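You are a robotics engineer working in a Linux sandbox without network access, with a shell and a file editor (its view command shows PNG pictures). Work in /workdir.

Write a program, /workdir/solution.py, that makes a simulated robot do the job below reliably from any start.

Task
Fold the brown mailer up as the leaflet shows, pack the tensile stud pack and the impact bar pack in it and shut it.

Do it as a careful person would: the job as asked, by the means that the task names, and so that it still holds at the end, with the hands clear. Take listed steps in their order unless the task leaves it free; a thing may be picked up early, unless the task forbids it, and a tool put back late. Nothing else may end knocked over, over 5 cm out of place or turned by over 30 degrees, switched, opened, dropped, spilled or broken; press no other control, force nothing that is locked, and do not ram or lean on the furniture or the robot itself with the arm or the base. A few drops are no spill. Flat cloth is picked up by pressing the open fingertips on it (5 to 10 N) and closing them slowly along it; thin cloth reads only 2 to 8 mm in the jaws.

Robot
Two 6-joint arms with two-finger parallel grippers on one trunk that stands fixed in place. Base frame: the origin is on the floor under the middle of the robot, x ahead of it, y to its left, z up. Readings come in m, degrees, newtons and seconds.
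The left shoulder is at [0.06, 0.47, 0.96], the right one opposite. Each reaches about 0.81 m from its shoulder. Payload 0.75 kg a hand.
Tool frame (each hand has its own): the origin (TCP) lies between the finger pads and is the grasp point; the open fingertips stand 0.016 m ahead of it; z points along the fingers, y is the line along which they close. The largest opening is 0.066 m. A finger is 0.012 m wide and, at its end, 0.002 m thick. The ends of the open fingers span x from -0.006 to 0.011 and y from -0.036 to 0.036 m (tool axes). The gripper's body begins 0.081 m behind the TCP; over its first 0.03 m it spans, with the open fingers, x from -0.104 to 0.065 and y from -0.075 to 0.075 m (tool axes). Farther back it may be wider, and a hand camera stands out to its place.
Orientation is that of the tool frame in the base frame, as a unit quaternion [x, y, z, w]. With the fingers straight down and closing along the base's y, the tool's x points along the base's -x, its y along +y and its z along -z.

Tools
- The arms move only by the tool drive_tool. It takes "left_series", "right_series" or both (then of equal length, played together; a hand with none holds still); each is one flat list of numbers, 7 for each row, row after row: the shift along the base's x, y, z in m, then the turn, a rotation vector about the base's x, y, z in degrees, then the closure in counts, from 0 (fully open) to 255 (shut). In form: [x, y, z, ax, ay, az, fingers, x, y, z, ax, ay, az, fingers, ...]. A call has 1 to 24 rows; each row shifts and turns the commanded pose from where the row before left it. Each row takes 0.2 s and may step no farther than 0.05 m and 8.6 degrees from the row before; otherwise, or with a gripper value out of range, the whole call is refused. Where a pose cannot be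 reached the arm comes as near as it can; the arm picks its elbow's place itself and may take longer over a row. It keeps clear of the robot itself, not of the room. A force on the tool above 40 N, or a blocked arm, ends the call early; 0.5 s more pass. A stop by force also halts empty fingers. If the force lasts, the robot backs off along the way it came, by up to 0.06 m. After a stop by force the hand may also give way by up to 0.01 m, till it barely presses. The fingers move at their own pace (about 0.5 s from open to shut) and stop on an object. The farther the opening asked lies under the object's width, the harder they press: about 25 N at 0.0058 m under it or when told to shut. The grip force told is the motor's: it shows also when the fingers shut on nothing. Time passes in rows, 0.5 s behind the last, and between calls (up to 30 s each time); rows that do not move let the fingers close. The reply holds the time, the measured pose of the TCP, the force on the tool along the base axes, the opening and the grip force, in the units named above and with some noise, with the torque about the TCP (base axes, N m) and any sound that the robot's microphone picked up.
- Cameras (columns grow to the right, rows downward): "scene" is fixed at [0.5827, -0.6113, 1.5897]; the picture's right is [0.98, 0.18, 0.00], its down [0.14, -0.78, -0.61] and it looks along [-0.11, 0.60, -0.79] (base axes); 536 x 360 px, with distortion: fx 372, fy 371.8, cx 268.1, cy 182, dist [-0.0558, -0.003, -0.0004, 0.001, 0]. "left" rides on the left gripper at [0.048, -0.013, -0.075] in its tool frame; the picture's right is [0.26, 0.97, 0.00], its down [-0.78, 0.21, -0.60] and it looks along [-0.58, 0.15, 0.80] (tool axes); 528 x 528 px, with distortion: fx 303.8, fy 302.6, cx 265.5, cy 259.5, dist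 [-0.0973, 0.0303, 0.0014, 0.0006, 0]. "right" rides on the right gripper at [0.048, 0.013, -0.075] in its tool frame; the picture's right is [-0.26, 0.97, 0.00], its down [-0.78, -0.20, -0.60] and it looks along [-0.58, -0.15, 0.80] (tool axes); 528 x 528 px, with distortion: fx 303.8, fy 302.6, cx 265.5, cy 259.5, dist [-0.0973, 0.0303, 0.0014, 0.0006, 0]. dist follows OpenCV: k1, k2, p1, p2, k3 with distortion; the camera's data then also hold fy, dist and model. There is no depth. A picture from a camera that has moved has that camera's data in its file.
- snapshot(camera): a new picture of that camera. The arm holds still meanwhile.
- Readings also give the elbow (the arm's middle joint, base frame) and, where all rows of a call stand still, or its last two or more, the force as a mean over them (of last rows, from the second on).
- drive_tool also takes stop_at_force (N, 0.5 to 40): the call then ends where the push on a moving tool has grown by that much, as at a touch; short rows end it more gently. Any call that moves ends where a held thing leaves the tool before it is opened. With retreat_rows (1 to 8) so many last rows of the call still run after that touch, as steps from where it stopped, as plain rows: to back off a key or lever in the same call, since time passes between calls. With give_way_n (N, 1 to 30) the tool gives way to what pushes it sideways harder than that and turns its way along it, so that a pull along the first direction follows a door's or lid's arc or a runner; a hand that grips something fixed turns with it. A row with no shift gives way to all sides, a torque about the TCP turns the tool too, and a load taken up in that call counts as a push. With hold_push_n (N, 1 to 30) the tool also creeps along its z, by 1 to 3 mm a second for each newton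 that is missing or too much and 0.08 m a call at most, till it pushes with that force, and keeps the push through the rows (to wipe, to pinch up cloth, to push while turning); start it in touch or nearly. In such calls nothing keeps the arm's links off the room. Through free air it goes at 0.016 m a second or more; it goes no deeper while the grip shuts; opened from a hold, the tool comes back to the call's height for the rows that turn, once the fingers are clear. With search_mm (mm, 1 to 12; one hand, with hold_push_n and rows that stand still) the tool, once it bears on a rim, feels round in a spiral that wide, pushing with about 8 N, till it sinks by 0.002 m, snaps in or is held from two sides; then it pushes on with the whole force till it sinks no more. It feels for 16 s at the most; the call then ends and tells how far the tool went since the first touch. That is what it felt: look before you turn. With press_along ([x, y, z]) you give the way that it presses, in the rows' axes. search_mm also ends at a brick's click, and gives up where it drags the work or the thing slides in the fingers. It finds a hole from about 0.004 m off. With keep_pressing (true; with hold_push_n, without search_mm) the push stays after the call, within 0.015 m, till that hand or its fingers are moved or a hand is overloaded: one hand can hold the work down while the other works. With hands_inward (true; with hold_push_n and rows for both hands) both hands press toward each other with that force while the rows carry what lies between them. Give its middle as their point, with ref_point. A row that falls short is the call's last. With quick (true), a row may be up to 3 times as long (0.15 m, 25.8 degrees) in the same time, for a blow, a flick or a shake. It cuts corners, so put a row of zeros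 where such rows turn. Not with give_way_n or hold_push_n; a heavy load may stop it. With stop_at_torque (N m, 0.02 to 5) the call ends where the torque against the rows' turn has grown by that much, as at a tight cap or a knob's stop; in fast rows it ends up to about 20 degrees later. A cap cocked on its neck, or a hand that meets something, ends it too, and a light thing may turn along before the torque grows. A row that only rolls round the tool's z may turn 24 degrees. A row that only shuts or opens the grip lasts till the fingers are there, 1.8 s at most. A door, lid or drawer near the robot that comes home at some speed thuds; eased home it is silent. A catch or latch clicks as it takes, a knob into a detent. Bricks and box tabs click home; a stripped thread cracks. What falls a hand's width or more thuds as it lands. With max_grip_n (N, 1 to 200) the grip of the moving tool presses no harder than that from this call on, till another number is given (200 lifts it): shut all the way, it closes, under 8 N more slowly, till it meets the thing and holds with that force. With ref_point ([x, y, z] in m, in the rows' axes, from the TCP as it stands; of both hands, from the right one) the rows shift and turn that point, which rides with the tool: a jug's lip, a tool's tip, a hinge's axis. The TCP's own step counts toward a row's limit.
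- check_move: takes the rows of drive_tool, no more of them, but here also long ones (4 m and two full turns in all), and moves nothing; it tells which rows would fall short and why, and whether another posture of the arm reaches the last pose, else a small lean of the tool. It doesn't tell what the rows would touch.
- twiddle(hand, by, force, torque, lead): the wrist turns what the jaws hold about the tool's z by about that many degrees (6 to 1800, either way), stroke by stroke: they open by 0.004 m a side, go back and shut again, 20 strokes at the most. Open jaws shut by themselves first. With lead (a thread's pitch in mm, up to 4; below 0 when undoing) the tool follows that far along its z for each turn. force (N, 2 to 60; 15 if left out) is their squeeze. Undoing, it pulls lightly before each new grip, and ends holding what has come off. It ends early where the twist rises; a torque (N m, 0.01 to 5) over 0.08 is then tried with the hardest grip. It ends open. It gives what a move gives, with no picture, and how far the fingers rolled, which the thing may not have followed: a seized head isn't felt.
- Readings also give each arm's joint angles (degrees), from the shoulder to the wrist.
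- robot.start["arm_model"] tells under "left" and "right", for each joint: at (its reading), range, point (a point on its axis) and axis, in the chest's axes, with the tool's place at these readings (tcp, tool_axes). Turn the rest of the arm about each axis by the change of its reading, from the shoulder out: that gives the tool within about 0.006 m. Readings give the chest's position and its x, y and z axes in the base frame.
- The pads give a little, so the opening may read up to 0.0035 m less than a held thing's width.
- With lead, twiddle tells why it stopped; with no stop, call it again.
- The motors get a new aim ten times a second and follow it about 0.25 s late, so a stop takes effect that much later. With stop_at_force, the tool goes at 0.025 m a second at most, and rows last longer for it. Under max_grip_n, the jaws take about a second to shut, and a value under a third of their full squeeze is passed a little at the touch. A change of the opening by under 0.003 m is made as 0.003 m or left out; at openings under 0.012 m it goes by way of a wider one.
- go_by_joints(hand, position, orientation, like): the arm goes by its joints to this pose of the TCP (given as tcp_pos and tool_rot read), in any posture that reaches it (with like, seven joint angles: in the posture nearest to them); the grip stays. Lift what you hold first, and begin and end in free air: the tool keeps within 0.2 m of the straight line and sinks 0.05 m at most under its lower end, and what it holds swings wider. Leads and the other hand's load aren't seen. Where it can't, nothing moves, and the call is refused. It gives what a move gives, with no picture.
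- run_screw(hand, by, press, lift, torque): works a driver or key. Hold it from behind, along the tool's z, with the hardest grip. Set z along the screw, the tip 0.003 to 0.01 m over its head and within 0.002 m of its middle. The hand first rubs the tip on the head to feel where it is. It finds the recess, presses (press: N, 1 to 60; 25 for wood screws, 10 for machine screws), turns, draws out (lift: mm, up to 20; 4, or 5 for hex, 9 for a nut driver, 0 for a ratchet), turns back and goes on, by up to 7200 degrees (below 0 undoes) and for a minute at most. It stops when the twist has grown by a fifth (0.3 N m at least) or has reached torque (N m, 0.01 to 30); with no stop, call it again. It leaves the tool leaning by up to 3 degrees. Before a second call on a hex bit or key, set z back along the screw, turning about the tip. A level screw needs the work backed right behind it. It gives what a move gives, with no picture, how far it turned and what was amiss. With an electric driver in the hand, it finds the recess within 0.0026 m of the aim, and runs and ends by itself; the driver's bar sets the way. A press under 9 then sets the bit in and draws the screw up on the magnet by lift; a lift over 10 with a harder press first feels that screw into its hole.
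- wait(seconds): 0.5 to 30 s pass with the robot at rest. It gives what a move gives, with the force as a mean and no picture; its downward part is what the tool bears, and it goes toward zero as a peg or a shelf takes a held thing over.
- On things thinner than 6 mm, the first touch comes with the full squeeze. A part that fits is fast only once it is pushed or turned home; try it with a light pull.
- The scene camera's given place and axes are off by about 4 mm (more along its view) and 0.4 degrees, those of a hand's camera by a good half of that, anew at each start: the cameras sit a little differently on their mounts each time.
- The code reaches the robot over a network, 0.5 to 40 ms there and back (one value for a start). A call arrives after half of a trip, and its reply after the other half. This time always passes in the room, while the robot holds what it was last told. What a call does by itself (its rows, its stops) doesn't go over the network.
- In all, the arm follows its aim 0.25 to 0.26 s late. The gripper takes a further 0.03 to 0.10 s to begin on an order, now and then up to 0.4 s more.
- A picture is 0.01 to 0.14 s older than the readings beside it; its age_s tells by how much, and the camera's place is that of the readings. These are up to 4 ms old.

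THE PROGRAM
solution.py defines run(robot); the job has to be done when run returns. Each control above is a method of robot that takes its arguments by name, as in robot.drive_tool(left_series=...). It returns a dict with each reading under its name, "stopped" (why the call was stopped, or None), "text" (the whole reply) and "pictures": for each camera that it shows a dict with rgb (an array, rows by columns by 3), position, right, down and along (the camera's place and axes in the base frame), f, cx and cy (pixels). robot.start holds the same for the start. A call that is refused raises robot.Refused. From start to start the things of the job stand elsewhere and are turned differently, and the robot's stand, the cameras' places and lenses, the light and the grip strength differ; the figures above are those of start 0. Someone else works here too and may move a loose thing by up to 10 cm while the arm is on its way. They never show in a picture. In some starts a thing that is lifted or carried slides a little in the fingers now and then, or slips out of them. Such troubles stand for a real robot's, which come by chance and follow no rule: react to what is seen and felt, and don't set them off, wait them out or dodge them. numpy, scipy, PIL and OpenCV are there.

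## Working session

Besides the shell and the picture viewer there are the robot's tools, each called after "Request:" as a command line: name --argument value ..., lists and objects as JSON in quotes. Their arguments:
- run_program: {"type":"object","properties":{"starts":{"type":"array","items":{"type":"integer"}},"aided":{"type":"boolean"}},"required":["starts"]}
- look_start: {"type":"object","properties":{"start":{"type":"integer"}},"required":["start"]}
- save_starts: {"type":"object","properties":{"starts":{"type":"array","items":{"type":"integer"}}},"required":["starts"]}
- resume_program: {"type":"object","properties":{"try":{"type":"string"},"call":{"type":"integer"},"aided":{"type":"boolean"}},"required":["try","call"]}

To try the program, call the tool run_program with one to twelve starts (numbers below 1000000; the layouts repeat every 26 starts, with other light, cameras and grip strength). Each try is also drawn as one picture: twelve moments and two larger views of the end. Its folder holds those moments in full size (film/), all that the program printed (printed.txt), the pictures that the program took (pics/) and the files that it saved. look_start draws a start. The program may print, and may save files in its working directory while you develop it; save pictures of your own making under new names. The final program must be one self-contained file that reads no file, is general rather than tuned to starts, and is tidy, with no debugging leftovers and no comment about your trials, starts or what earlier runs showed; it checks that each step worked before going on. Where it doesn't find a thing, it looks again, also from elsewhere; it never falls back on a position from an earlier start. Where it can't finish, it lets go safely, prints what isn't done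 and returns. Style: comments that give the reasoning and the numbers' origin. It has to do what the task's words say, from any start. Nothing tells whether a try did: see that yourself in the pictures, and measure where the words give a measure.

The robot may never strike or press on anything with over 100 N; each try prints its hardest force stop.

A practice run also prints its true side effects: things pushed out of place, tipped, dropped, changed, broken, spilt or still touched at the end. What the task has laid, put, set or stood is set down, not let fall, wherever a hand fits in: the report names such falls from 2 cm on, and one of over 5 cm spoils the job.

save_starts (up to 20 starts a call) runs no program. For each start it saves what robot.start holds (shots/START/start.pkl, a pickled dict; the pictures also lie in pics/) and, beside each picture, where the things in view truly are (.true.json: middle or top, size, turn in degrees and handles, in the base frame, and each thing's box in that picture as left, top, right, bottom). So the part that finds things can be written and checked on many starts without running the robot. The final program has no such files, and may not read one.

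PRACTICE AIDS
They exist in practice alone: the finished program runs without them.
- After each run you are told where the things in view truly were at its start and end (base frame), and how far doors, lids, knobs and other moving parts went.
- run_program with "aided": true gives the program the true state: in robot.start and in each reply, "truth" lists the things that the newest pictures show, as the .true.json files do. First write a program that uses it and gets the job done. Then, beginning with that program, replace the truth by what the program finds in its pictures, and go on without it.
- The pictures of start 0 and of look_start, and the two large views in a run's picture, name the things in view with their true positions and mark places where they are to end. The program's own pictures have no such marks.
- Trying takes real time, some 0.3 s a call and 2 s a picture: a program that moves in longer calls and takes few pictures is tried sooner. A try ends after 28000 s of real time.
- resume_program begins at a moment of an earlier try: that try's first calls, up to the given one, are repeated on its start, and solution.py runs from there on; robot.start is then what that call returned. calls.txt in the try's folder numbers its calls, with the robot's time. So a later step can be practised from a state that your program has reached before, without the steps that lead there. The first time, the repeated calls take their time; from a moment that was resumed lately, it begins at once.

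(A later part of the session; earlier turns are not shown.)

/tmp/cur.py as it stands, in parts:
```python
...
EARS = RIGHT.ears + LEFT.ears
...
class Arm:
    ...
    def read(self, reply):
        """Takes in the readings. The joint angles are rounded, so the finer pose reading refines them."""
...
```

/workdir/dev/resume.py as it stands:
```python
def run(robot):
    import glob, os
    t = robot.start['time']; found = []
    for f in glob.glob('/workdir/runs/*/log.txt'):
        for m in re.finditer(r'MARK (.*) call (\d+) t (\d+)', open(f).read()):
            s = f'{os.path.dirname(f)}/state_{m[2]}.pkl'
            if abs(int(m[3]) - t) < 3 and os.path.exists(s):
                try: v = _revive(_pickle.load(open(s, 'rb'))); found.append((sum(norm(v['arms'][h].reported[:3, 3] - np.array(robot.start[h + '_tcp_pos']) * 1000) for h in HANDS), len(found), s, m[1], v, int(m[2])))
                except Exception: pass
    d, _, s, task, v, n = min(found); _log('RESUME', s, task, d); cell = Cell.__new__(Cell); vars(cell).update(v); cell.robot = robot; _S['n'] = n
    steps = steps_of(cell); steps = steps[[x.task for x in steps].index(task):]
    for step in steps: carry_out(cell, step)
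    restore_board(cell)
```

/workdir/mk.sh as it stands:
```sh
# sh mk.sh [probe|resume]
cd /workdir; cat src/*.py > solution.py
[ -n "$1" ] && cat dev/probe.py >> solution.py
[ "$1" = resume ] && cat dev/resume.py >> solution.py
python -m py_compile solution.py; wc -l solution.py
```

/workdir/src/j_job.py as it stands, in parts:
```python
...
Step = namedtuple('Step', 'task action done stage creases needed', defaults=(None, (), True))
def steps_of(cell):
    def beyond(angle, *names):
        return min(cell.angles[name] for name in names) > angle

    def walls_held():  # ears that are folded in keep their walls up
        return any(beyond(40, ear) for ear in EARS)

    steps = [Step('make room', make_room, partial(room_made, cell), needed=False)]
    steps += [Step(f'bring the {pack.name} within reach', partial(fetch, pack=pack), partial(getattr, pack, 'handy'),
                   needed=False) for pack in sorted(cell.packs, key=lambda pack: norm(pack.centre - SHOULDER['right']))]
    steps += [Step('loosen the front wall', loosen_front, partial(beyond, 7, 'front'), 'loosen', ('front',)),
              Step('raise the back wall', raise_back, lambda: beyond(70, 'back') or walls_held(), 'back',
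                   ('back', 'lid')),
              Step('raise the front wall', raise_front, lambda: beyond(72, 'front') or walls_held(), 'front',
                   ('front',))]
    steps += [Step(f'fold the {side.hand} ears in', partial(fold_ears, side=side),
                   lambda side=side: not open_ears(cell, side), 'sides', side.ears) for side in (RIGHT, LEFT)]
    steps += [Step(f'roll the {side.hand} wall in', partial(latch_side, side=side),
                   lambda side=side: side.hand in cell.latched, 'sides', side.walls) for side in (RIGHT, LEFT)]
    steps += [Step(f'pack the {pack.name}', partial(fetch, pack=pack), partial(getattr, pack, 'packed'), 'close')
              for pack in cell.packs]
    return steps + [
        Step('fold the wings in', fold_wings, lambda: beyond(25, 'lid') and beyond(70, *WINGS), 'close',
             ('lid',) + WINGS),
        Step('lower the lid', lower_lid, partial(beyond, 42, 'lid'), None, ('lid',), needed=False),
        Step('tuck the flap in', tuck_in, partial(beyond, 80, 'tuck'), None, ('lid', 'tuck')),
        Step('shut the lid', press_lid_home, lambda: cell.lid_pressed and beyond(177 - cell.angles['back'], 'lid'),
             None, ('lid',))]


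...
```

```bash
cd /workdir; sed -n '186,273p;393,461p' src/f_folding.py; sed -n '/^def position/,/^def /p' src/g_placing.py
```

```text
def heave_way(back, lid):
    """The outer finger hooks under the pried edge and takes the whole cover up to about the vertical."""
    def at(angle, bend, under, offset=ZERO, **options):
        point, out = raised_wing_edge(angle, lid + bend)
        slope = angle + lid + bend
        lean = np.interp(slope, (55, 100), (38, 23))
        return jaws(point - arc(ZERO, under, max(90 - lean, slope), out) + offset, out, lean, OPEN,
                    angles=dict(back=angle, lid=lid + bend), touch=(LEFT.wing,), **options)

    point, out = raised_wing_edge(back, lid)
    under = min(14, point[2] + .5)
    way = [at(back, 0, under, offset) for offset in (out * 9 + EZ * 70, out * 9, -out * 1.5)]
    for angle in np.linspace(back + 6, min(84, 94 - lid), 8):
        bend = min(angle - back, 10)  # the lid's crease bends elastically under the load
        slope = angle + lid + bend
        way.append(at(angle, bend, np.interp(slope, (15, 45, 85), (under, max(under - 2, 9), 15)),
                      force=arc(ZERO, bend * .15, slope + 90, EY)))
    return way


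def heave(hand):
    cell = hand.cell
    route = hand.plan(heave_way(cell.angles['back'], cell.angles['lid']))
    hand.arrive(route[:2])
    slack = 0.  # more than about 4 N along the lid would buckle its crease, so the hand yields outward
    for station in route[2:]:
        slope = station.angles['back'] + station.angles['lid']
        radial, hand.arm.point = arc(ZERO, 1, slope, EY), station.tip
        point = station.point + radial * slack * np.interp(slope, (60, 90), (1, 0))
        hand.move(Goal(hand.pose_at(point, station.R), station.force, station.opening), speed=50)
        slack += max((hand.point - hand.aim) @ radial - 1.5, 0) * .8
    cell.angles['back'] = 36
    hand.follow(route[-2:-7:-1], 70, loaded=False)
    hand.leave((0, 12, 60))
    look(cell, dict(back=(0, 60), lid=(-6, 50)), [hand.name])


BACK_HINGE = vec(-35, BASE_Y, 0)


def back_way(back, lid):
    """Shut fingers raise the cover from behind, slide down it onto the back wall, and fold that over."""
    def at(point, lean, back_now, lid_now, out=EY, **options):
        return jaws(point, out, lean, 0, -2, angles=dict(back=back_now, lid=lid_now), touch=COVER, **options)

    def on_wing(angle, bend, offset=ZERO, **options):
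        point, out = raised_wing_edge(angle, lid + bend)
        slope = angle + lid + bend
        lean = np.interp(slope, (30, 60, 95), (24, 26, 35))
        return at(point - arc(ZERO, 17, max(110 - lean, slope), out) + offset, lean, angle, lid + bend, out, **options)

    def on_wall(angle, lean, lid_now, force):
        return at(arc(BACK_HINGE, 49, angle, EY, SKIN), lean, angle, lid_now, force=force)

    way = [on_wing(back, 0, EY * 10 + EZ * 70), on_wing(back, 0, EY * 10)]
    top = max(78 - lid, back + 4)
    for share in (.25, .5, .75, 1):
        angle = back + (top - back) * share
        way.append(on_wing(angle, 9 * share, force=arc(ZERO, 1.5 * share, angle + lid + 100, EY)))
    for angle, lean, height in (((top + 88) / 2, 43, 60), (88, 45, 41)):
        bent = min(lid + 6, 102 - angle)
        point = outer_face(dict(back=angle, lid=bent), 'lid', BACK_HINGE[0] - 30, LID_Y + height)[0]
        way.append(at(point, lean, angle, bent, force=-EY * 2.5))
    way += [on_wall(angle, lean, bent, arc(ZERO, force, angle + 90, EY))
            for angle, lean, bent, force in ((92, 45, 0, 4.5), (105, 45, 0, 5), (120, 44, -5, 6.5), (132, 42, -22, 9))]
    way += [on_wall(angle, 42, 104 - angle, folding_force(angle, force + 3, EY, .5)) for angle, force in OVERFOLD]
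    retreat = ((0, -25, 45), 42), ((0, 5, 52), 45), ((-20, 30, 110), 40), ((-60, 30, 190), 30)
    return way + [jaws(BACK_HINGE + offset, EY, lean, 0, -2, ignore=COVER) for offset, lean in retreat]


BODY_EDGES = np.float32([box[:3] + box[3:] * u for box in BODY_BOXES for u in grid(*[(-1, 1.1, .5)] * 3)
                         if (abs(u) == 1).sum() > 1])


def lid_stop_cost(waypoint):
    """The lid swings against the holding gripper as the back wall goes over. That should stop it at about 104 degrees,
    far from its crease and by the lid itself rather than a wing: so it ends leaning back, out of the later work."""
    crease = arc(EY * BASE_Y, WALL_HEIGHT, OVERFOLD[-1][0], EY)
    points = BODY_EDGES @ np.float32(np.swapaxes(waypoint.R, 1, 2)) + np.float32(waypoint.T[:, None, :3, 3] - crease)
    x, y, z = np.moveaxis(points, -1, 0)
    radius, angle = np.hypot(y, z), np.degrees(np.arctan2(z, y))
    any_panel = np.where((abs(x) < np.where(radius < 120, 145, 92)) & (radius < 185), angle, 150).min(1)
    on_lid = np.where((abs(x) < 80) & (radius < 165), angle, 150)
    first = np.arange(len(on_lid)), on_lid.argmin(1)
    return (((on_lid[first] - 104) / 5) ** 2 + (outside(radius[first], 100) / 10) ** 2
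            + (outside(on_lid[first] - any_panel, 0, 3) / 2) ** 2)


def raise_front(cell):
    # The ear can give way by some 12 mm. Farther under the plate, it holds the wall down.
    need(plate_gap(place_of(cell.box)[None], LEFT.front_ear)[0] > -12, "the front ear is under the trunk's plate")
    hand, plan = Hand(cell, 'right'), plan_front_sweep(cell)
    need(plan.cost < 1.5 * BLOCKED, 'there is no room at the front wall')
    hold_along(hand.other, plan.holding, 22)
    route = plan.route
    hand.arrive(route[:2])
    for stations, speed in ((route[2:7], 50), (route[7:-2], 35), (route[-2:-1], 25)):
        hand.follow(stations, speed)
    overfold(hand, route[-4:], 'front', vec(plan.x - 8, -BASE_Y, 0), -EY, 44, 145, 8)
    cell.angles['front'] = 85
    hand.follow(route[-3:-9:-1], loaded=False)
    hand.leave((0, -10, 70))
    hand.other.leave()
    look(cell, {'front': (10, 104), LEFT.front_ear: (-24, 4), RIGHT.front_ear: (-24, 4)})


# ----------------------------------------------------------------------------------------------------------------------
# Leaflet, step 3: the ears
# ----------------------------------------------------------------------------------------------------------------------

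def ear_way(cell, side, name):
    """Shut fingers push an ear round to 152 degrees, 43 mm from its crease."""
    start, wall_sign = cell.angles[name], 1 if name == side.back_ear else -1

    def at(angle, gap=0., **options):
        angles, height = {name: angle}, np.interp(angle, (40, 100), (20, 26))
        point, normal = outer_face(cell.angles_with(angles), name, side.sign * (EAR_X + 43),
                                   wall_sign * (BASE_Y + height), gap)
        facing = ANY_TURN[:, :, 2] @ normal  # the fingers should point at the card, so that their tip touches it
        cost = (outside(facing, -.1) / .08) ** 2 if gap else (outside(facing, .2) / .25) ** 2 * (angle < 75)
        return Waypoint(point, normal=normal, angles=angles, force=normal * 1.4 * (not gap), cost=cost, **options)

    pushes = [at(angle, touch=(name,)) for angle in (*np.linspace(start + 12, 146, 8), 152)]
    for push in pushes[1:3]:  # a finger's flank on the ear's upper edge would jam it and turn the whole mailer
        flank = hand_gaps(push.T, 0, card_points(IDENTITY, cell.angles_with(push.angles), (name,)))[0]
        push.cost += (outside(flank, 0) / 1.3) ** 2
    return [at(start, 14 + .3 * max(-start, 0), back=back) for back in (60, 25, 0)] + pushes


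def open_ears(cell, side):
    return [name for name in side.ears if cell.angles[name] < 75]


def fold_ears(cell, side):
    hand, ears = Hand(cell, side.hand), open_ears(cell, side)
    ahead, stations = copy.copy(cell), []
    for name in ears:
        stations += Hand(ahead, side.hand).plan(ear_way(ahead, side, name), avoid=())
        ahead.angles = ahead.angles_with({name: 90})
    hold_down(hand.other, [(-side.sign * x, 0, (x - 30) / 30) for x in (30, 50, 70)], hand.room_for(stations), 12)
    for name in ears:
        route = hand.plan(ear_way(cell, side, name))
        hand.arrive(route[:3])
        hand.follow(route[3:-3], 60)
        hand.trace(route[-3:], 4, 40)
        cell.wait(20)
        cell.angles[name] = 88
        hand.follow(route[-2:-7:-1], 70, loaded=False)
        hand.leave()
        if name == ears[-1]:
            hand.other.leave()
        look(cell, {PANELS[name].parent: (60, 94), name: (-20, 110, 3)}, [hand.name] if cell.holder else HANDS)


# ----------------------------------------------------------------------------------------------------------------------
# Leaflet, steps 4 and 5: a side's outer wall goes up, and its inner wall is rolled over the ears till the tabs click
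# ----------------------------------------------------------------------------------------------------------------------
def position(cell, stage, shunned):
    if stage == 'close' and cell.angles['lid'] > 25:  # the lid already covers the wall to take hold of
        return
    shunned, moves = list(shunned), 0
    while moves < 5:
        way = choose_place(cell, STAGES[STAGES.index(stage):], shunned)
        target = way[-1] if way else cell.box
        if len(shunned) < 7 and not any(np.allclose(target, T) for T, _ in shunned):
            cost = rehearse(cell, stage, target)
            if cost > 70:
                shunned.append((target, min(cost - 50, 200) / 6))
                continue
        if not way:
            return
        try:
            move_mailer(cell, way[0])
        except NoRoom:
            shunned.append((target, 25))
        moves += 1
```

```bash
cd /workdir; cat dev/dry4.py; sed -n '/^def rehearse/,/^def /p' src/g_placing.py; sed -n 1,38p src/f_folding.py; grep -n "=====\|Setback\|SETBACK\|DONE\|FAIL" runs/122_start408/log.txt | cut -c1-160; grep -n "overfold" runs/122_start538/log.txt | cut -c1-200 | head -24;  grep -n "overfold" runs/122_start408/log.txt | cut -c1-200 | head -16
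```

```text
# plans on from a saved state: python dry4.py DIR CALL [x y yaw]
import sys
ARGS=sys.argv[1:]; sys.argv=sys.argv[:1]
exec(open('/workdir/dev/dry2.py').read())
def _revive(v):
    if isinstance(v, list): return [_revive(x) for x in v]
    if not isinstance(v, dict): return v
    v = {k: _revive(x) for k, x in v.items()}
    if '__class__' not in v: return v
    c = globals()[v.pop('__class__')]; o = c.__new__(c); vars(o).update(v); return o
c=Cell.__new__(Cell); vars(c).update(_revive(pickle.load(open(f'/workdir/{ARGS[0]}/state_{ARGS[1]}.pkl','rb')))); c.robot=Fake()
if ARGS[2:]: c.box=c.lying_at(*map(float,ARGS[2:]))
look(c); t=time.time()
_t,_s=tow_mailer,slide_blank
def tow_mailer(c,T): OUT.append('tow'); _t(c,T)
def slide_blank(c,T): OUT.append('slide'); _s(c,T)
for s in steps_of(c):
    if s.task in('raise the front wall','fold the right ears in'):
        try: carry_out(c,s)
        except Setback as e: OUT.append(f'STOPPED {e}'); break
print(ARGS,round(time.time()-t),*OUT)
def rehearse(cell, stage, box):
    """The planner's cost for a stage's tightest move, with the mailer at this pose and the arms parked."""
    ahead = copy.copy(cell)
    ahead.box, ahead.arms = box, {hand: copy.copy(arm) for hand, arm in cell.arms.items()}
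    for hand, arm in ahead.arms.items():
        arm.q_goal = arm.chain.posture(PARK[hand]) - arm.offset
    if stage == 'loosen':
        return plan_front_pry(ahead).cost
    if stage == 'front':
        return plan_front_sweep(ahead).cost * .8  # the sum of two hands' costs
    ways = []
    if stage == 'back':
        ways = [('left', heave_way(6, 0)), ('left', back_way(38, 0))]
    if stage == 'sides':
        ways = [(side.hand, ear_way(ahead, side, name)) for side in SIDES for name in open_ears(ahead, side)]
    return max((plan_turning(ahead, hand, way, avoid=()).cost for hand, way in ways), default=0)


def slide_blank(cell, target):
# ----------------------------------------------------------------------------------------------------------------------
# Ways to touch the card. A crease is elastic up to about 13 degrees and keeps about 0.6 of what it is bent beyond,
# more when it is held for a while; so a wall that is to stand at 85 degrees is folded to 145.
# ----------------------------------------------------------------------------------------------------------------------

def hold_way(spots, lean=45, force=20, **options):
    """Shut fingers come down on the flat card at one of these spots (x, y, cost)."""
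    turns = turns_within(lean + 1)
    points = np.repeat([(x, y, SKIN) for x, y, _ in spots], len(turns), 0)
    cost = np.concatenate([(lean_of(turns) / 30) ** 2 + spot[2] for spot in spots])
    return [Waypoint(points, np.tile(turns, (len(spots), 1, 1)), normal=-EZ, cost=cost, back=back,
                     force=-EZ * force * (back == 0), **options) for back in (70, 30, 0)]


def touch_down(hand, point, force):
    hand.to(point + EZ * 6, speed=60, free=True)
    hand.settle()
    hand.to(point, speed=25)
    hand.to(point, -EZ * force, hold=1)


def hold_along(hand, route, force):
    force *= hand.cell.ease ** .5
    hand.arrive(route[:2])
    glance(hand.cell, hand.other.name)
    touch_down(hand, route[-1].point, force)
    hand.cell.holder = hand.name, force


def hold_down(hand, spots, room, force, lean=45, cost=None):
    """Holds the mailer on the mat, clear of the room that the other hand is going to need."""
    waypoints, other = hold_way(spots, lean, force), hand.other.arm
    if cost:
        waypoints[-1].cost += cost(waypoints[-1])
    avoid = np.vstack([room, swept_balls(other, [(other.goal, other.goal_opening)])])
    hold_along(hand, hand.plan(waypoints, rigid=True, avoid=avoid), force)


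39:===== make room call 82 t 162
55:DONE make room
57:===== bring the impact bar pack within reach call 100 t 190
87:DONE bring the impact bar pack within reach
89:===== bring the tensile stud pack within reach call 132 t 244
117:DONE bring the tensile stud pack within reach
140:===== loosen the front wall call 183 t 321
175:DONE loosen the front wall
201:===== raise the back wall call 245 t 426
301:DONE raise the back wall
443:===== raise the front wall call 457 t 848
444:FAILED 457 there is no room at the front wall ['action:3648', 'raise_front:2116', 'need:41']
484:===== raise the front wall call 493 t 928
512:DONE raise the front wall
598:===== fold the right ears in call 615 t 1222
599:FAILED 615 there is no room for the right hand ['action:3648', 'fold_ears:2161', 'plan:1011', 'need:41']
672:===== fold the right ears in call 694 t 1372
722:DONE fold the right ears in
742:===== fold the left ears in call 762 t 1551
743:FAILED 762 there is no room for the left hand ['action:3648', 'fold_ears:2161', 'plan:1011', 'need:41']
753:===== fold the left ears in call 772 t 1568
754:FAILED 772 there is no room for the left hand ['action:3648', 'fold_ears:2161', 'plan:1011', 'need:41']
764:===== fold the left ears in call 782 t 1607
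765:FAILED 782 there is no room for the left hand ['action:3648', 'fold_ears:2161', 'plan:1011', 'need:41']
775:===== fold the left ears in call 792 t 1628
776:FAILED 792 there is no room for the left hand ['action:3648', 'fold_ears:2161', 'plan:1011', 'need:41']
831:===== fold the left ears in call 851 t 1746
832:FAILED 851 there is no room for the left hand ['action:3648', 'fold_ears:2161', 'plan:1011', 'need:41']
477:539 overfold:1881<raise_back:2015<action:3648 l [-32.4  43.7  40.1] e[ 2.6  8.2 -1.3] F[-2.3 -7.4 -2.8] w0 r [ 39.5 -46.7   2.3] e[-0.9 -0.8 -1.6] F[ 2.6  0.8 -8.8] w0
478:540 overfold:1881<raise_back:2015<action:3648 l [-33.7  42.4  38. ] e[ 1.3  8.3 -2.7] F[-1.7 -9.9 -5.4] w0 r [ 39.8 -47.5   2.3] e[-0.6 -1.6 -1.6] F[ 1.8  3.7 -9.6] w0
479:541 overfold:1881<raise_back:2015<action:3648 l [-34.   42.9  35.5] e[ 1.  10.7 -3.8] F[ -1.4 -12.5  -8. ] w0 r [ 39.8 -47.4   2.2] e[-0.5 -1.6 -1.6] F[ 1.7  5.  -9.4] w0
480:542 overfold:1881<raise_back:2015<action:3648 l [-34.2  41.4  34.8] e[ 0.8  9.8 -4. ] F[ -2.4 -14.   -9.4] w0 r [ 39.8 -47.3   2.2] e[-0.5 -1.5 -1.6] F[  1.6   6.3 -11. ] w0
481:543 overfold:1881<raise_back:2015<action:3648 l [-33.9  38.8  33.3] e[ 1.1  8.8 -4.2] F[ -2.7 -14.4 -12.2] w0 r [ 39.8 -47.3   2.2] e[-0.6 -1.4 -1.6] F[  1.7   7.1 -10.8] w0
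482:544 overfold:1881<raise_back:2015<action:3648 l [-33.8  36.7  32.2] e[ 1.2  9.4 -2.9] F[ -1.9 -12.9 -14. ] w0 r [ 39.8 -47.3   2.2] e[-0.5 -1.4 -1.6] F[  1.7   5.9 -10.5] w0
483:545 overfold:1881<raise_back:2015<action:3648 l [-33.8  36.7  32.1] e[ 1.2  9.  -3.4] F[ -2.3 -12.8 -12.9] w0 r [ 39.8 -47.3   2.2] e[-0.5 -1.4 -1.6] F[  1.7   6.1 -10.5] w0
484:546 overfold:1886<raise_back:2015<action:3648 l [-33.8  36.8  31.9] e[-0.   0.  -0.2] F[ -0.5 -10.1 -11.2] w0 r [ 39.9 -47.2   2.2] e[-0.5 -1.3 -1.6] F[  1.7   6.8 -10.5] w0
588:651 overfold:1881<raise_front:2122<action:3648 l [-4.1 15.1  1.1] e[ 0.9  3.1 -1. ] F[ -1.1  -4.  -20.9] w0 r [ 47.5 -30.8  29. ] e[ 0.5 -3.   0.7] F[-4.8  7.8 -8.7] w18
589:652 overfold:1881<raise_front:2122<action:3648 l [-4.  15.1  1.1] e[ 1.   3.1 -1. ] F[ -1.1  -4.3 -20.8] w0 r [ 47.5 -29.9  28.4] e[ 0.5 -3.3  1.6] F[ -5.    8.4 -10.7] w18
590:653 overfold:1881<raise_front:2122<action:3648 l [-4.1 15.2  1.1] e[ 0.9  3.2 -1. ] F[ -1.1  -4.8 -20.3] w0 r [ 47.4 -28.5  27.2] e[ 0.4 -2.6  1.4] F[ -5.3   9.4 -11.7] w18
591:654 overfold:1881<raise_front:2122<action:3648 l [-4.1 15.2  1.1] e[ 0.9  3.2 -1. ] F[ -1.2  -5.1 -19.9] w0 r [ 47.3 -27.9  26.6] e[ 0.3 -2.7  1.8] F[ -3.2   7.9 -12.1] w19
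592:655 overfold:1881<raise_front:2122<action:3648 l [-4.1 15.2  1.1] e[ 0.9  3.2 -1. ] F[ -1.2  -5.6 -19.9] w0 r [ 47.1 -27.4  26.1] e[ 0.1 -2.3  1.3] F[ -1.5   7.1 -12.3] w19
593:656 overfold:1881<raise_front:2122<action:3648 l [-4.1 15.2  1.1] e[ 0.9  3.2 -1. ] F[ -1.2  -5.9 -19.9] w0 r [ 47.1 -27.1  25.9] e[ 0.1 -1.9  1.1] F[  0.5   5.9 -10.9] w19
594:657 overfold:1881<raise_front:2122<action:3648 l [-4.1 15.2  1.1] e[ 0.9  3.2 -1. ] F[ -1.2  -6.2 -19.9] w0 r [ 47.1 -26.8  25.7] e[ 0.1 -1.7  0.9] F[  1.2   5.6 -11.5] w19
595:658 overfold:1886<raise_front:2122<action:3648 l [-4.1 15.2  1.1] e[ 0.9  3.2 -1. ] F[ -1.2  -6.  -19.9] w0 r [ 47.1 -27.3  26.1] e[-0.  -0.5  0.4] F[ 3.1  3.6 -6.9] w19
275:320 overfold:1881<raise_back:2015<action:3648 l [-33.7  44.2  42.4] e[ 1.3  7.  -0.2] F[-0.9 -8.1 -7.4] w0 r [ 39.4 -46.7   2.9] e[ 0.4  0.9 -0.9] F[ 2.   1.  -9.7] w0
276:321 overfold:1881<raise_back:2015<action:3648 l [-34.5  44.1  40.4] e[ 0.5  8.8 -1.1] F[ -0.2 -11.2  -9.8] w0 r [ 39.4 -46.7   3. ] e[ 0.4  0.9 -0.8] F[ 2.5  2.  -9.6] w0
277:322 overfold:1881<raise_back:2015<action:3648 l [-34.7  43.   39.1] e[ 0.3  8.4 -1.8] F[ -0.8 -13.4 -11.4] w0 r [ 39.4 -46.8   3. ] e[ 0.3  0.8 -0.8] F[ 2.6  3.9 -9.6] w0
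278:323 overfold:1881<raise_back:2015<action:3648 l [-34.3  41.1  38.7] e[ 0.7  7.9 -1.3] F[ -0.3 -14.9 -14.5] w0 r [ 39.4 -46.8   3. ] e[ 0.3  0.8 -0.8] F[ 2.6  5.3 -9.6] w0
279:324 overfold:1881<raise_back:2015<action:3648 l [-34.1  37.7  36.6] e[ 0.9  6.3 -2.1] F[ -0.5 -15.1 -16.7] w0 r [ 39.5 -46.7   3. ] e[ 0.4  0.9 -0.8] F[ 2.9  5.8 -8.7] w0
280:325 overfold:1881<raise_back:2015<action:3648 l [-34.2  33.   33.3] e[ 0.8  5.  -2.6] F[ -1.6 -11.7 -15. ] w0 r [ 39.5 -46.7   3. ] e[ 0.4  0.9 -0.8] F[ 2.9  4.3 -8.7] w0
281:326 overfold:1881<raise_back:2015<action:3648 l [-34.   31.2  31.3] e[ 1.   5.2 -2.4] F[ -1.1 -10.2 -15.2] w0 r [ 39.3 -46.7   3. ] e[ 0.3  0.9 -0.8] F[ 3.5  2.7 -8.1] w0
282:327 overfold:1881<raise_back:2015<action:3648 l [-34.2  30.2  30.3] e[ 0.8  6.3 -1.1] F[  0.1 -10.5 -18.3] w0 r [ 39.4 -46.7   3. ] e[ 0.4  0.9 -0.9] F[ 3.4  2.3 -8.3] w0
283:328 overfold:1881<raise_back:2015<action:3648 l [-34.   29.1  29.3] e[ 1.   6.2 -0.9] F[  0.4 -10.1 -19.1] w0 r [ 39.4 -46.7   3. ] e[ 0.4  0.9 -0.9] F[ 3.4  2.  -8.3] w0
284:329 overfold:1881<raise_back:2015<action:3648 l [-34.   28.3  28.4] e[ 1.   6.3 -0.5] F[ -0.3  -9.5 -17.1] w0 r [ 39.4 -46.7   3. ] e[ 0.4  0.9 -0.9] F[ 3.4  1.8 -8.3] w0
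285:330 overfold:1881<raise_back:2015<action:3648 l [-33.7  28.   27.7] e[ 1.3  6.9 -0.1] F[ -0.   -9.5 -17.8] w0 r [ 39.5 -46.6   2.9] e[ 0.5  1.  -0.9] F[ 3.4  1.5 -8.3] w0
286:331 overfold:1886<raise_back:2015<action:3648 l [-33.8  28.   27.6] e[-0.1  0.  -0.1] F[ -0.1  -5.9 -12.3] w0 r [ 39.4 -46.5   2.9] e[ 0.4  1.  -0.9] F[ 3.4  1.3 -8.2] w0
501:511 overfold:1881<raise_front:2122<action:3648 l [28.3 28.4  2.3] e[-1.7  0.4 -0.3] F[ -0.5  -2.3 -16.9] w0 r [ 48.4 -25.6  27.9] e[1.4 0.5 1.8] F[ -3.4   5.4 -10.7] w15
502:512 overfold:1881<raise_front:2122<action:3648 l [28.3 28.4  2.3] e[-1.7  0.4 -0.3] F[ -0.8  -2.5 -16.3] w0 r [ 48.6 -24.2  26.4] e[1.6 0.9 1.6] F[ -6.1   7.8 -12.2] w15
503:513 overfold:1886<raise_front:2122<action:3648 l [28.5 28.4  2.4] e[-1.5  0.4 -0.3] F[ -0.9  -2.4 -16.7] w0 r [ 48.7 -24.7  26.7] e[ 0.1 -0.5  0.4] F[-0.5  3.2 -6.9] w15
```

View /workdir/runs/122_start408/film.png

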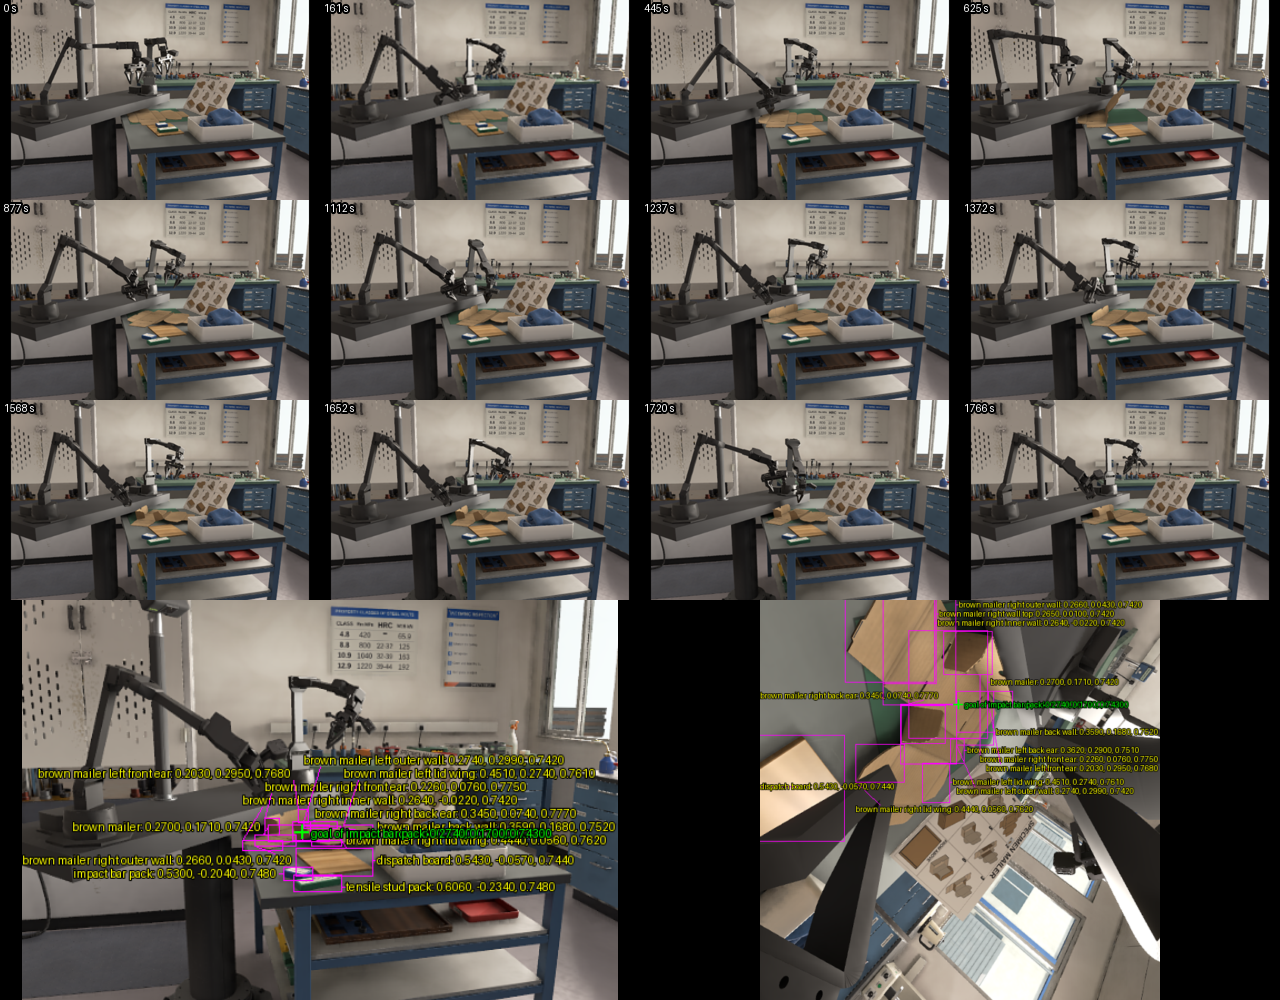

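```bash
cd /workdir; python3 - <<'E'
p='src/j_job.py'
s=open(p).read()
old="""    steps += [Step('loosen the front wall', loosen_front, partial(beyond, 7, 'front'), 'loosen', ('front',)),
              Step('raise the back wall', raise_back, lambda: beyond(70, 'back') or walls_held(), 'back',
                   ('back', 'lid')),
              Step('raise the front wall', raise_front, lambda: beyond(72, 'front') or walls_held(), 'front',
                   ('front',))]
"""
new="""    steps += [Step('loosen the front wall', loosen_front, partial(beyond, 7, 'front'), 'loosen', ('front',)),
              Step('raise the back wall', raise_back, partial(stands, 'back', 70), 'back', ('back', 'lid')),
              Step('raise the front wall', raise_front, partial(stands, 'front', 72), 'front', ('front',)),
              # Towing the mailer by its lid pulls on the back wall, which no ear holds yet.
              Step('keep the back wall up', raise_back, partial(stands, 'back', 45), 'back', ('back', 'lid'))]
"""
assert old in s
s=s.replace(old,new)
old="""    def walls_held():  # ears that are folded in keep their walls up
        return any(beyond(40, ear) for ear in EARS)
"""
new="""    def stands(wall, angle):  # ears that are folded in keep their walls up
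        return beyond(angle, wall) or any(beyond(40, ear) for ear in EARS)
"""
assert old in s
s=s.replace(old,new)
open(p,'w').write(s)
E
sh mk.sh; sed "s/if s.task in('raise the front wall','fold the right ears in')/if s.task in('raise the front wall','keep the back wall up','fold the right ears in')/" dev/dry4.py > dev/dry5.py; cat dev/dry2.py | head -70; (OMP_NUM_THREADS=1 timeout 200 python dev/dry5.py runs/122_start408 523 2>&1 | tail -5)
```

```text
3592 solution.py
# plans a whole job for ideal arms: python dry2.py LAYOUT...
import sys,pickle,json,os,time,glob,traceback,numpy as np
os.makedirs('/tmp/dry2',exist_ok=True); os.chdir('/tmp/dry2')
exec(compile(''.join(open(f).read() for f in sorted(glob.glob('/workdir/src/*.py'))),'/tmp/dry2/all.py','exec'))
OUT=[]
class Fake:
    class Refused(Exception): pass
def _drive(s,rows,**k):
    for h in rows: a=s.arms[h]; a.q=a.q_goal.copy()
Cell.drive=_drive; Cell.call=Cell.snapshot=Cell.anchor=Arm.learn=lambda *a,**k:None
def look(cell,ranges=None,hands=HANDS,**k):
    for h in hands: a=cell.arms[h]; a.q=a.q_goal=a.chain.posture(PARK[h]); a.closure=0; a.push=ZERO
glance=check_board=lambda *a:None
def clicked(c): return True
def see_pack(c,P): P.seen=True; P.pose=upright((*P.centre[:2],rest_height(c,P.centre)),yaw_of(P.pose)); look(c,hands=['right'])
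def see_at_hand(c,P): c.arms['right'].opening=P.width; return True
Hand.pinch=lambda *a:None
_plan=Hand.plan
def plan(s,*a,**k):
    r=_plan(s,*a,**k)
    if r.cost>60: OUT.append(f'{sys._getframe(1).f_code.co_name}:{r.cost:.0f}')
    return r
Hand.plan=plan
_cm=choose_move
def choose_move(c,p): m=_cm(c,p); OUT.append(f"{m.kind if len(m.route)!=9 else 'drag'}-{m.pack.name[0]}{m.cost:.0f}"); return m
_rec=recover
def recover(c,x): e=sys.exc_info(); OUT.append(f'FAIL({e[1]} {[f.name for f in traceback.extract_tb(e[2])][1:4]})'); _rec(c,x)
_mr=make_room
def make_room(c): _mr(c); OUT.append(f'room{folding_room(c.board):.0f}')
RNG=np.random.default_rng(0)
def noisy(f):
    def g(c,target):
        a=c.box; f(c,target); x,y,w=place_of(between(a,c.box,RNG.uniform(.8,1)))+RNG.normal(0,(2,2,.7)); c.box=c.lying_at(x,y,w); OUT.append(f'>({x:.0f},{y:.0f},{w:.0f})')
    return g
slide_blank=noisy(slide_blank); tow_mailer=noisy(tow_mailer)
_pos=position
def position(c,stage,sh):
    n=len(OUT); _pos(c,stage,sh)
    if len(OUT)>n: OUT.append(f'[{stage}]')
def world(n):
    r=Fake(); r.start=pickle.load(open(f'/workdir/shots/{n%26}/start.pkl','rb')); c=Cell(r); look(c)
    T={t['name']:t for t in json.load(open(f'/workdir/shots/{n%26}/pics/000_scene.true.json'))['things']}; m=T['brown mailer']
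    X=shift([*np.random.default_rng(n).normal(0,4,2),0]); c.box=X@c.lying_at(m['centre'][0]*1000,m['centre'][1]*1000,m['yaw'])
    c.mat=X@pickle.load(open('/workdir/dev/mats.pkl','rb'))[n%26]; x,y,a=pickle.load(open('/workdir/dev/boards.pkl','rb'))[n%26]; c.board=c.board_home=X@upright((x,y,748),a); c.packs=the_packs()
    for P in c.packs: P.pose=X@upright(np.array(T[P.name]['centre'])*1000,T[P.name]['yaw']); P.seen=True
    return c
for n in map(int,sys.argv[1:]):
    OUT.clear(); t=time.time(); c=world(n)
    try:
        for s in steps_of(c):
            if os.environ.get('ONLY')=='ready' and s.needed: break
            carry_out(c,s)
        restore_board(c); end='ok'
    except Setback as e: end=f'STOPPED {s.task}: {e}'
    print(n,end,round(time.time()-t),*OUT,flush=True)
['runs/122_start408', '523'] 38 slide >(242,105,-63) slide >(246,88,-58) [back] hold_down:88 tow >(333,84,-91) [sides]
```

```bash
cd /workdir; sh mk.sh; python -m py_compile solution.py && echo compiled; awk 'length>120' solution.py | wc -l; grep -n "open(\|pickle\|truth\|print(" solution.py; rm -rf old/src17; cp -r src old/src17; cp solution.py old/solution_final17.py
```

```text
3592 solution.py
compiled
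0
2415:def footprint(angles):
2469:    here, outline = place_of(cell.box), footprint(cell.angles)
3252:    return level_gap(laid(places, *footprint(dict(back=85, front=85))), board, BOARD_SIZE / 2).min()
3588:        print(f'Stopped: {error}. Not done: {undone or "putting the board back"}.')
3592:        print('The mailer is folded, packed and shut.')
```

Request:
run_program --starts '[558,559,560,561,562,563,564,565,566,567,568,569]'

```text
start 558: the program ran to its end; ended at 1481 s after 720 calls; force stops 0; side effects: none; picture: runs/123_start558/film.png
truly, at the start (base frame, m): brown mailer middle [0.276, 0.062, 0.741], turned -38.0 degrees; tensile stud pack middle [0.641, -0.17, 0.756], turned -107.0 degrees; brown mailer inside top [0.279, 0.066, 0.743], turned -38.0 degrees; impact bar pack middle [0.549, -0.141, 0.756], turned -107.0 degrees; brown mailer back wall middle [0.332, 0.135, 0.741], turned to -0.0 degrees (shut 90.0, open 0.0); brown mailer right back ear middle [0.428, 0.059, 0.741], turned to 0.0 degrees (shut 90.0, open 0.0); brown mailer lid middle [0.386, 0.205, 0.741], turned to -0.0 degrees (shut 90.0, open 0.0); brown mailer right outer wall middle [0.377, -0.016, 0.741], turned to 0.0 degrees (shut 90.0, open 0.0); brown mailer right lid wing middle [0.473, 0.14, 0.741], turned to 0.0 degrees (shut 90.0, open 0.0); brown mailer left back ear middle [0.234, 0.208, 0.741], turned to 0.0 degrees (shut 90.0, open 0.0); brown mailer right wall top middle [0.403, -0.036, 0.741], turned to 0.0 degrees (shut 90.0, open 0.0); brown mailer front wall middle [0.221, -0.009, 0.741], turned to 0.0 degrees (shut 90.0, open 0.0); brown mailer left outer wall middle [0.175, 0.141, 0.741], turned to 0.0 degrees (shut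 90.0, open 0.0); brown mailer left lid wing middle [0.301, 0.273, 0.741], turned to 0.0 degrees (shut 90.0, open 0.0); brown mailer right inner wall middle [0.429, -0.056, 0.741], turned to 0.0 degrees (shut 90.0, open 0.0); brown mailer right front ear middle [0.318, -0.083, 0.741], turned to -0.0 degrees (shut 90.0, open 0.0)
truly, at the end (base frame, m): brown mailer left wall top middle [0.361, 0.17, 0.801], turned to 80.0 degrees (shut 90.0, open 0.0); brown mailer left outer wall middle [0.36, 0.173, 0.771], turned to 89.6 degrees (shut 90.0, open 0.0); brown mailer left lid wing middle [0.361, 0.162, 0.776], turned to 89.0 degrees (shut 90.0, open 0.0); brown mailer left inner wall middle [0.361, 0.166, 0.773], turned to 99.2 degrees (shut 90.0, open 0.0); brown mailer lid middle [0.37, 0.075, 0.798], turned to 91.0 degrees (shut 90.0, open 0.0); brown mailer front wall middle [0.308, 0.069, 0.771], turned to 89.2 degrees (shut 90.0, open 0.0); brown mailer back wall middle [0.43, 0.081, 0.771], turned to 91.2 degrees (shut 90.0, open 0.0); brown mailer right wall top middle [0.379, -0.02, 0.801], turned to 80.1 degrees (shut 90.0, open 0.0); brown mailer right outer wall middle [0.379, -0.023, 0.771], turned to 89.6 degrees (shut 90.0, open 0.0); brown mailer right inner wall middle [0.378, -0.016, 0.773], turned to 99.1 degrees (shut 90.0, open 0.0); mailer leaflet middle [0.647, 0.425, 0.873], turned -55.0 degrees; dispatch board middle [0.595, -0.155, 0.744], turned -107.0 degrees
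truly, parts that move: brown mailer back wall turns from 90 (shut) to 0 (open) degrees: -0 at the start, -0 to 146.1 on the way, 91.2 at the end; brown mailer right back ear turns from 90 (shut) to 0 (open) degrees: 0 at the start, -27.5 to 148.5 on the way, 89.6 at the end; brown mailer lid turns from 90 (shut) to 0 (open) degrees: -0 at the start, -43 to 91 on the way, 91 at the end; brown mailer right outer wall turns from 90 (shut) to 0 (open) degrees: 0 at the start, 0 to 90.4 on the way, 89.6 at the end; brown mailer right lid wing turns from 90 (shut) to 0 (open) degrees: 0 at the start, 0 to 92.9 on the way, 89 at the end; brown mailer left back ear turns from 90 (shut) to 0 (open) degrees: 0 at the start, -27.5 to 153.2 on the way, 89.6 at the end; brown mailer right wall top turns from 90 (shut) to 0 (open) degrees: 0 at the start, -0.5 to 98.3 on the way, 80.1 at the end; brown mailer front wall turns from 90 (shut) to 0 (open) degrees: 0 at the start, 0 to 143.9 on the way, 89.2 at the end
The mailer is folded, packed and shut.

start 559: the program ran to its end; ended at 1864 s after 958 calls; force stops 0; side effects: none; picture: runs/123_start559/film.png
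truly, at the start (base frame, m): brown mailer middle [0.283, 0.095, 0.741], turned -68.0 degrees; tensile stud pack middle [0.502, -0.128, 0.756], turned 26.0 degrees; brown mailer inside top [0.287, 0.096, 0.743], turned -68.0 degrees; impact bar pack middle [0.544, -0.214, 0.756], turned 26.0 degrees; brown mailer right inner wall middle [0.355, -0.084, 0.741], turned to 0.0 degrees (shut 90.0, open 0.0); brown mailer right wall top middle [0.343, -0.054, 0.741], turned to 0.0 degrees (shut 90.0, open 0.0); brown mailer right outer wall middle [0.331, -0.024, 0.741], turned to 0.0 degrees (shut 90.0, open 0.0); brown mailer right front ear middle [0.245, -0.052, 0.741], turned to -0.0 degrees (shut 90.0, open 0.0); brown mailer right back ear middle [0.412, 0.015, 0.741], turned to 0.0 degrees (shut 90.0, open 0.0); brown mailer back wall middle [0.367, 0.129, 0.741], turned to -0.0 degrees (shut 90.0, open 0.0); brown mailer left back ear middle [0.321, 0.242, 0.741], turned to 0.0 degrees (shut 90.0, open 0.0); brown mailer left outer wall middle [0.235, 0.214, 0.741], turned to 0.0 degrees (shut 90.0, open 0.0); dispatch board middle [0.523, -0.171, 0.744], turned 26.0 degrees; brown mailer left wall top middle [0.223, 0.244, 0.741], turned to 0.0 degrees (shut 90.0, open 0.0); brown mailer lid middle [0.45, 0.162, 0.741], turned to -0.0 degrees (shut 90.0, open 0.0); brown mailer left lid wing middle [0.411, 0.264, 0.741], turned to 0.0 degrees (shut 90.0, open 0.0)
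truly, at the end (base frame, m): brown mailer left wall top middle [0.375, 0.15, 0.801], turned to 80.5 degrees (shut 90.0, open 0.0); brown mailer left outer wall middle [0.375, 0.153, 0.771], turned to 89.6 degrees (shut 90.0, open 0.0); brown mailer left lid wing middle [0.375, 0.142, 0.776], turned to 89.0 degrees (shut 90.0, open 0.0); brown mailer left inner wall middle [0.375, 0.146, 0.773], turned to 98.7 degrees (shut 90.0, open 0.0); brown mailer lid middle [0.384, 0.055, 0.798], turned to 91.0 degrees (shut 90.0, open 0.0); brown mailer right wall top middle [0.393, -0.04, 0.801], turned to 80.2 degrees (shut 90.0, open 0.0); brown mailer front wall middle [0.322, 0.049, 0.771], turned to 89.2 degrees (shut 90.0, open 0.0); brown mailer tuck flap middle [0.325, 0.05, 0.77], turned to 88.6 degrees (shut 90.0, open 0.0); brown mailer back wall middle [0.444, 0.061, 0.771], turned to 91.2 degrees (shut 90.0, open 0.0); brown mailer right outer wall middle [0.393, -0.043, 0.771], turned to 89.6 degrees (shut 90.0, open 0.0); brown mailer right inner wall middle [0.392, -0.036, 0.773], turned to 99.0 degrees (shut 90.0, open 0.0); mailer leaflet middle [0.63, 0.436, 0.873], turned -42.0 degrees; dispatch board middle [0.553, -0.153, 0.744], turned 28.0 degrees
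truly, parts that move: brown mailer right inner wall turns from 90 (shut) to 0 (open) degrees: 0 at the start, 0 to 109.9 on the way, 99 at the end; brown mailer right wall top turns from 90 (shut) to 0 (open) degrees: 0 at the start, 0 to 98.2 on the way, 80.2 at the end; brown mailer right outer wall turns from 90 (shut) to 0 (open) degrees: 0 at the start, 0 to 90.4 on the way, 89.6 at the end; brown mailer right front ear turns from 90 (shut) to 0 (open) degrees: -0 at the start, -23.8 to 148.8 on the way, 89.5 at the end; brown mailer right back ear turns from 90 (shut) to 0 (open) degrees: 0 at the start, -28 to 149.5 on the way, 89.6 at the end; brown mailer back wall turns from 90 (shut) to 0 (open) degrees: -0 at the start, -0 to 147 on the way, 91.2 at the end; brown mailer left back ear turns from 90 (shut) to 0 (open) degrees: 0 at the start, -28 to 157.4 on the way, 89.6 at the end; brown mailer left outer wall turns from 90 (shut) to 0 (open) degrees: 0 at the start, 0 to 89.9 on the way, 89.6 at the end
The mailer is folded, packed and shut.

start 560: the program ran to its end; ended at 1643 s after 831 calls; force stops 0; side effects: none; picture: runs/123_start560/film.png
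truly, at the start (base frame, m): brown mailer middle [0.352, 0.089, 0.741], turned -40.0 degrees; tensile stud pack middle [0.612, -0.082, 0.756], turned 30.0 degrees; brown mailer inside top [0.355, 0.092, 0.743], turned -40.0 degrees; impact bar pack middle [0.661, -0.165, 0.756], turned 30.0 degrees; brown mailer left outer wall middle [0.254, 0.171, 0.741], turned to 0.0 degrees (shut 90.0, open 0.0); brown mailer left back ear middle [0.315, 0.236, 0.741], turned to 0.0 degrees (shut 90.0, open 0.0); brown mailer left wall top middle [0.228, 0.192, 0.741], turned to 0.0 degrees (shut 90.0, open 0.0); brown mailer back wall middle [0.41, 0.159, 0.741], turned to -0.0 degrees (shut 90.0, open 0.0); brown mailer left inner wall middle [0.203, 0.212, 0.741], turned to 0.0 degrees (shut 90.0, open 0.0); brown mailer left front ear middle [0.201, 0.098, 0.741], turned to -0.0 degrees (shut 90.0, open 0.0); brown mailer front wall middle [0.294, 0.019, 0.741], turned to 0.0 degrees (shut 90.0, open 0.0); brown mailer left lid wing middle [0.384, 0.298, 0.741], turned to 0.0 degrees (shut 90.0, open 0.0); brown mailer lid middle [0.467, 0.228, 0.741], turned to -0.0 degrees (shut 90.0, open 0.0); brown mailer right back ear middle [0.503, 0.08, 0.741], turned to 0.0 degrees (shut 90.0, open 0.0); brown mailer right outer wall middle [0.451, 0.007, 0.741], turned to 0.0 degrees (shut 90.0, open 0.0); brown mailer right front ear middle [0.389, -0.058, 0.741], turned to -0.0 degrees (shut 90.0, open 0.0)
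truly, at the end (base frame, m): brown mailer left wall top middle [0.365, 0.142, 0.801], turned to 79.8 degrees (shut 90.0, open 0.0); brown mailer left outer wall middle [0.365, 0.145, 0.771], turned to 89.6 degrees (shut 90.0, open 0.0); brown mailer left lid wing middle [0.366, 0.134, 0.776], turned to 89.0 degrees (shut 90.0, open 0.0); brown mailer left inner wall middle [0.366, 0.138, 0.773], turned to 99.4 degrees (shut 90.0, open 0.0); brown mailer lid middle [0.375, 0.047, 0.798], turned to 90.9 degrees (shut 90.0, open 0.0); brown mailer right wall top middle [0.385, -0.048, 0.801], turned to 80.2 degrees (shut 90.0, open 0.0); brown mailer right outer wall middle [0.385, -0.051, 0.771], turned to 89.6 degrees (shut 90.0, open 0.0); brown mailer front wall middle [0.313, 0.041, 0.771], turned to 89.1 degrees (shut 90.0, open 0.0); brown mailer right inner wall middle [0.384, -0.044, 0.773], turned to 99.0 degrees (shut 90.0, open 0.0); brown mailer back wall middle [0.436, 0.053, 0.771], turned to 91.3 degrees (shut 90.0, open 0.0); mailer leaflet middle [0.632, 0.461, 0.873], turned -48.0 degrees; dispatch board middle [0.636, -0.123, 0.744], turned 30.0 degrees
truly, parts that move: brown mailer left outer wall turns from 90 (shut) to 0 (open) degrees: 0 at the start, 0 to 90.4 on the way, 89.6 at the end; brown mailer left back ear turns from 90 (shut) to 0 (open) degrees: 0 at the start, -27.9 to 155.2 on the way, 89.6 at the end; brown mailer left wall top turns from 90 (shut) to 0 (open) degrees: 0 at the start, -0.1 to 98.2 on the way, 79.8 at the end; brown mailer back wall turns from 90 (shut) to 0 (open) degrees: -0 at the start, -0 to 146.6 on the way, 91.3 at the end; brown mailer left inner wall turns from 90 (shut) to 0 (open) degrees: 0 at the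 start, 0 to 108.9 on the way, 99.4 at the end; brown mailer left front ear turns from 90 (shut) to 0 (open) degrees: -0 at the start, -13.1 to 156.1 on the way, 89.5 at the end; brown mailer front wall turns from 90 (shut) to 0 (open) degrees: 0 at the start, 0 to 141.1 on the way, 89.1 at the end; brown mailer left lid wing turns from 90 (shut) to 0 (open) degrees: 0 at the start, -0.5 to 93 on the way, 89 at the end
The mailer is folded, packed and shut.

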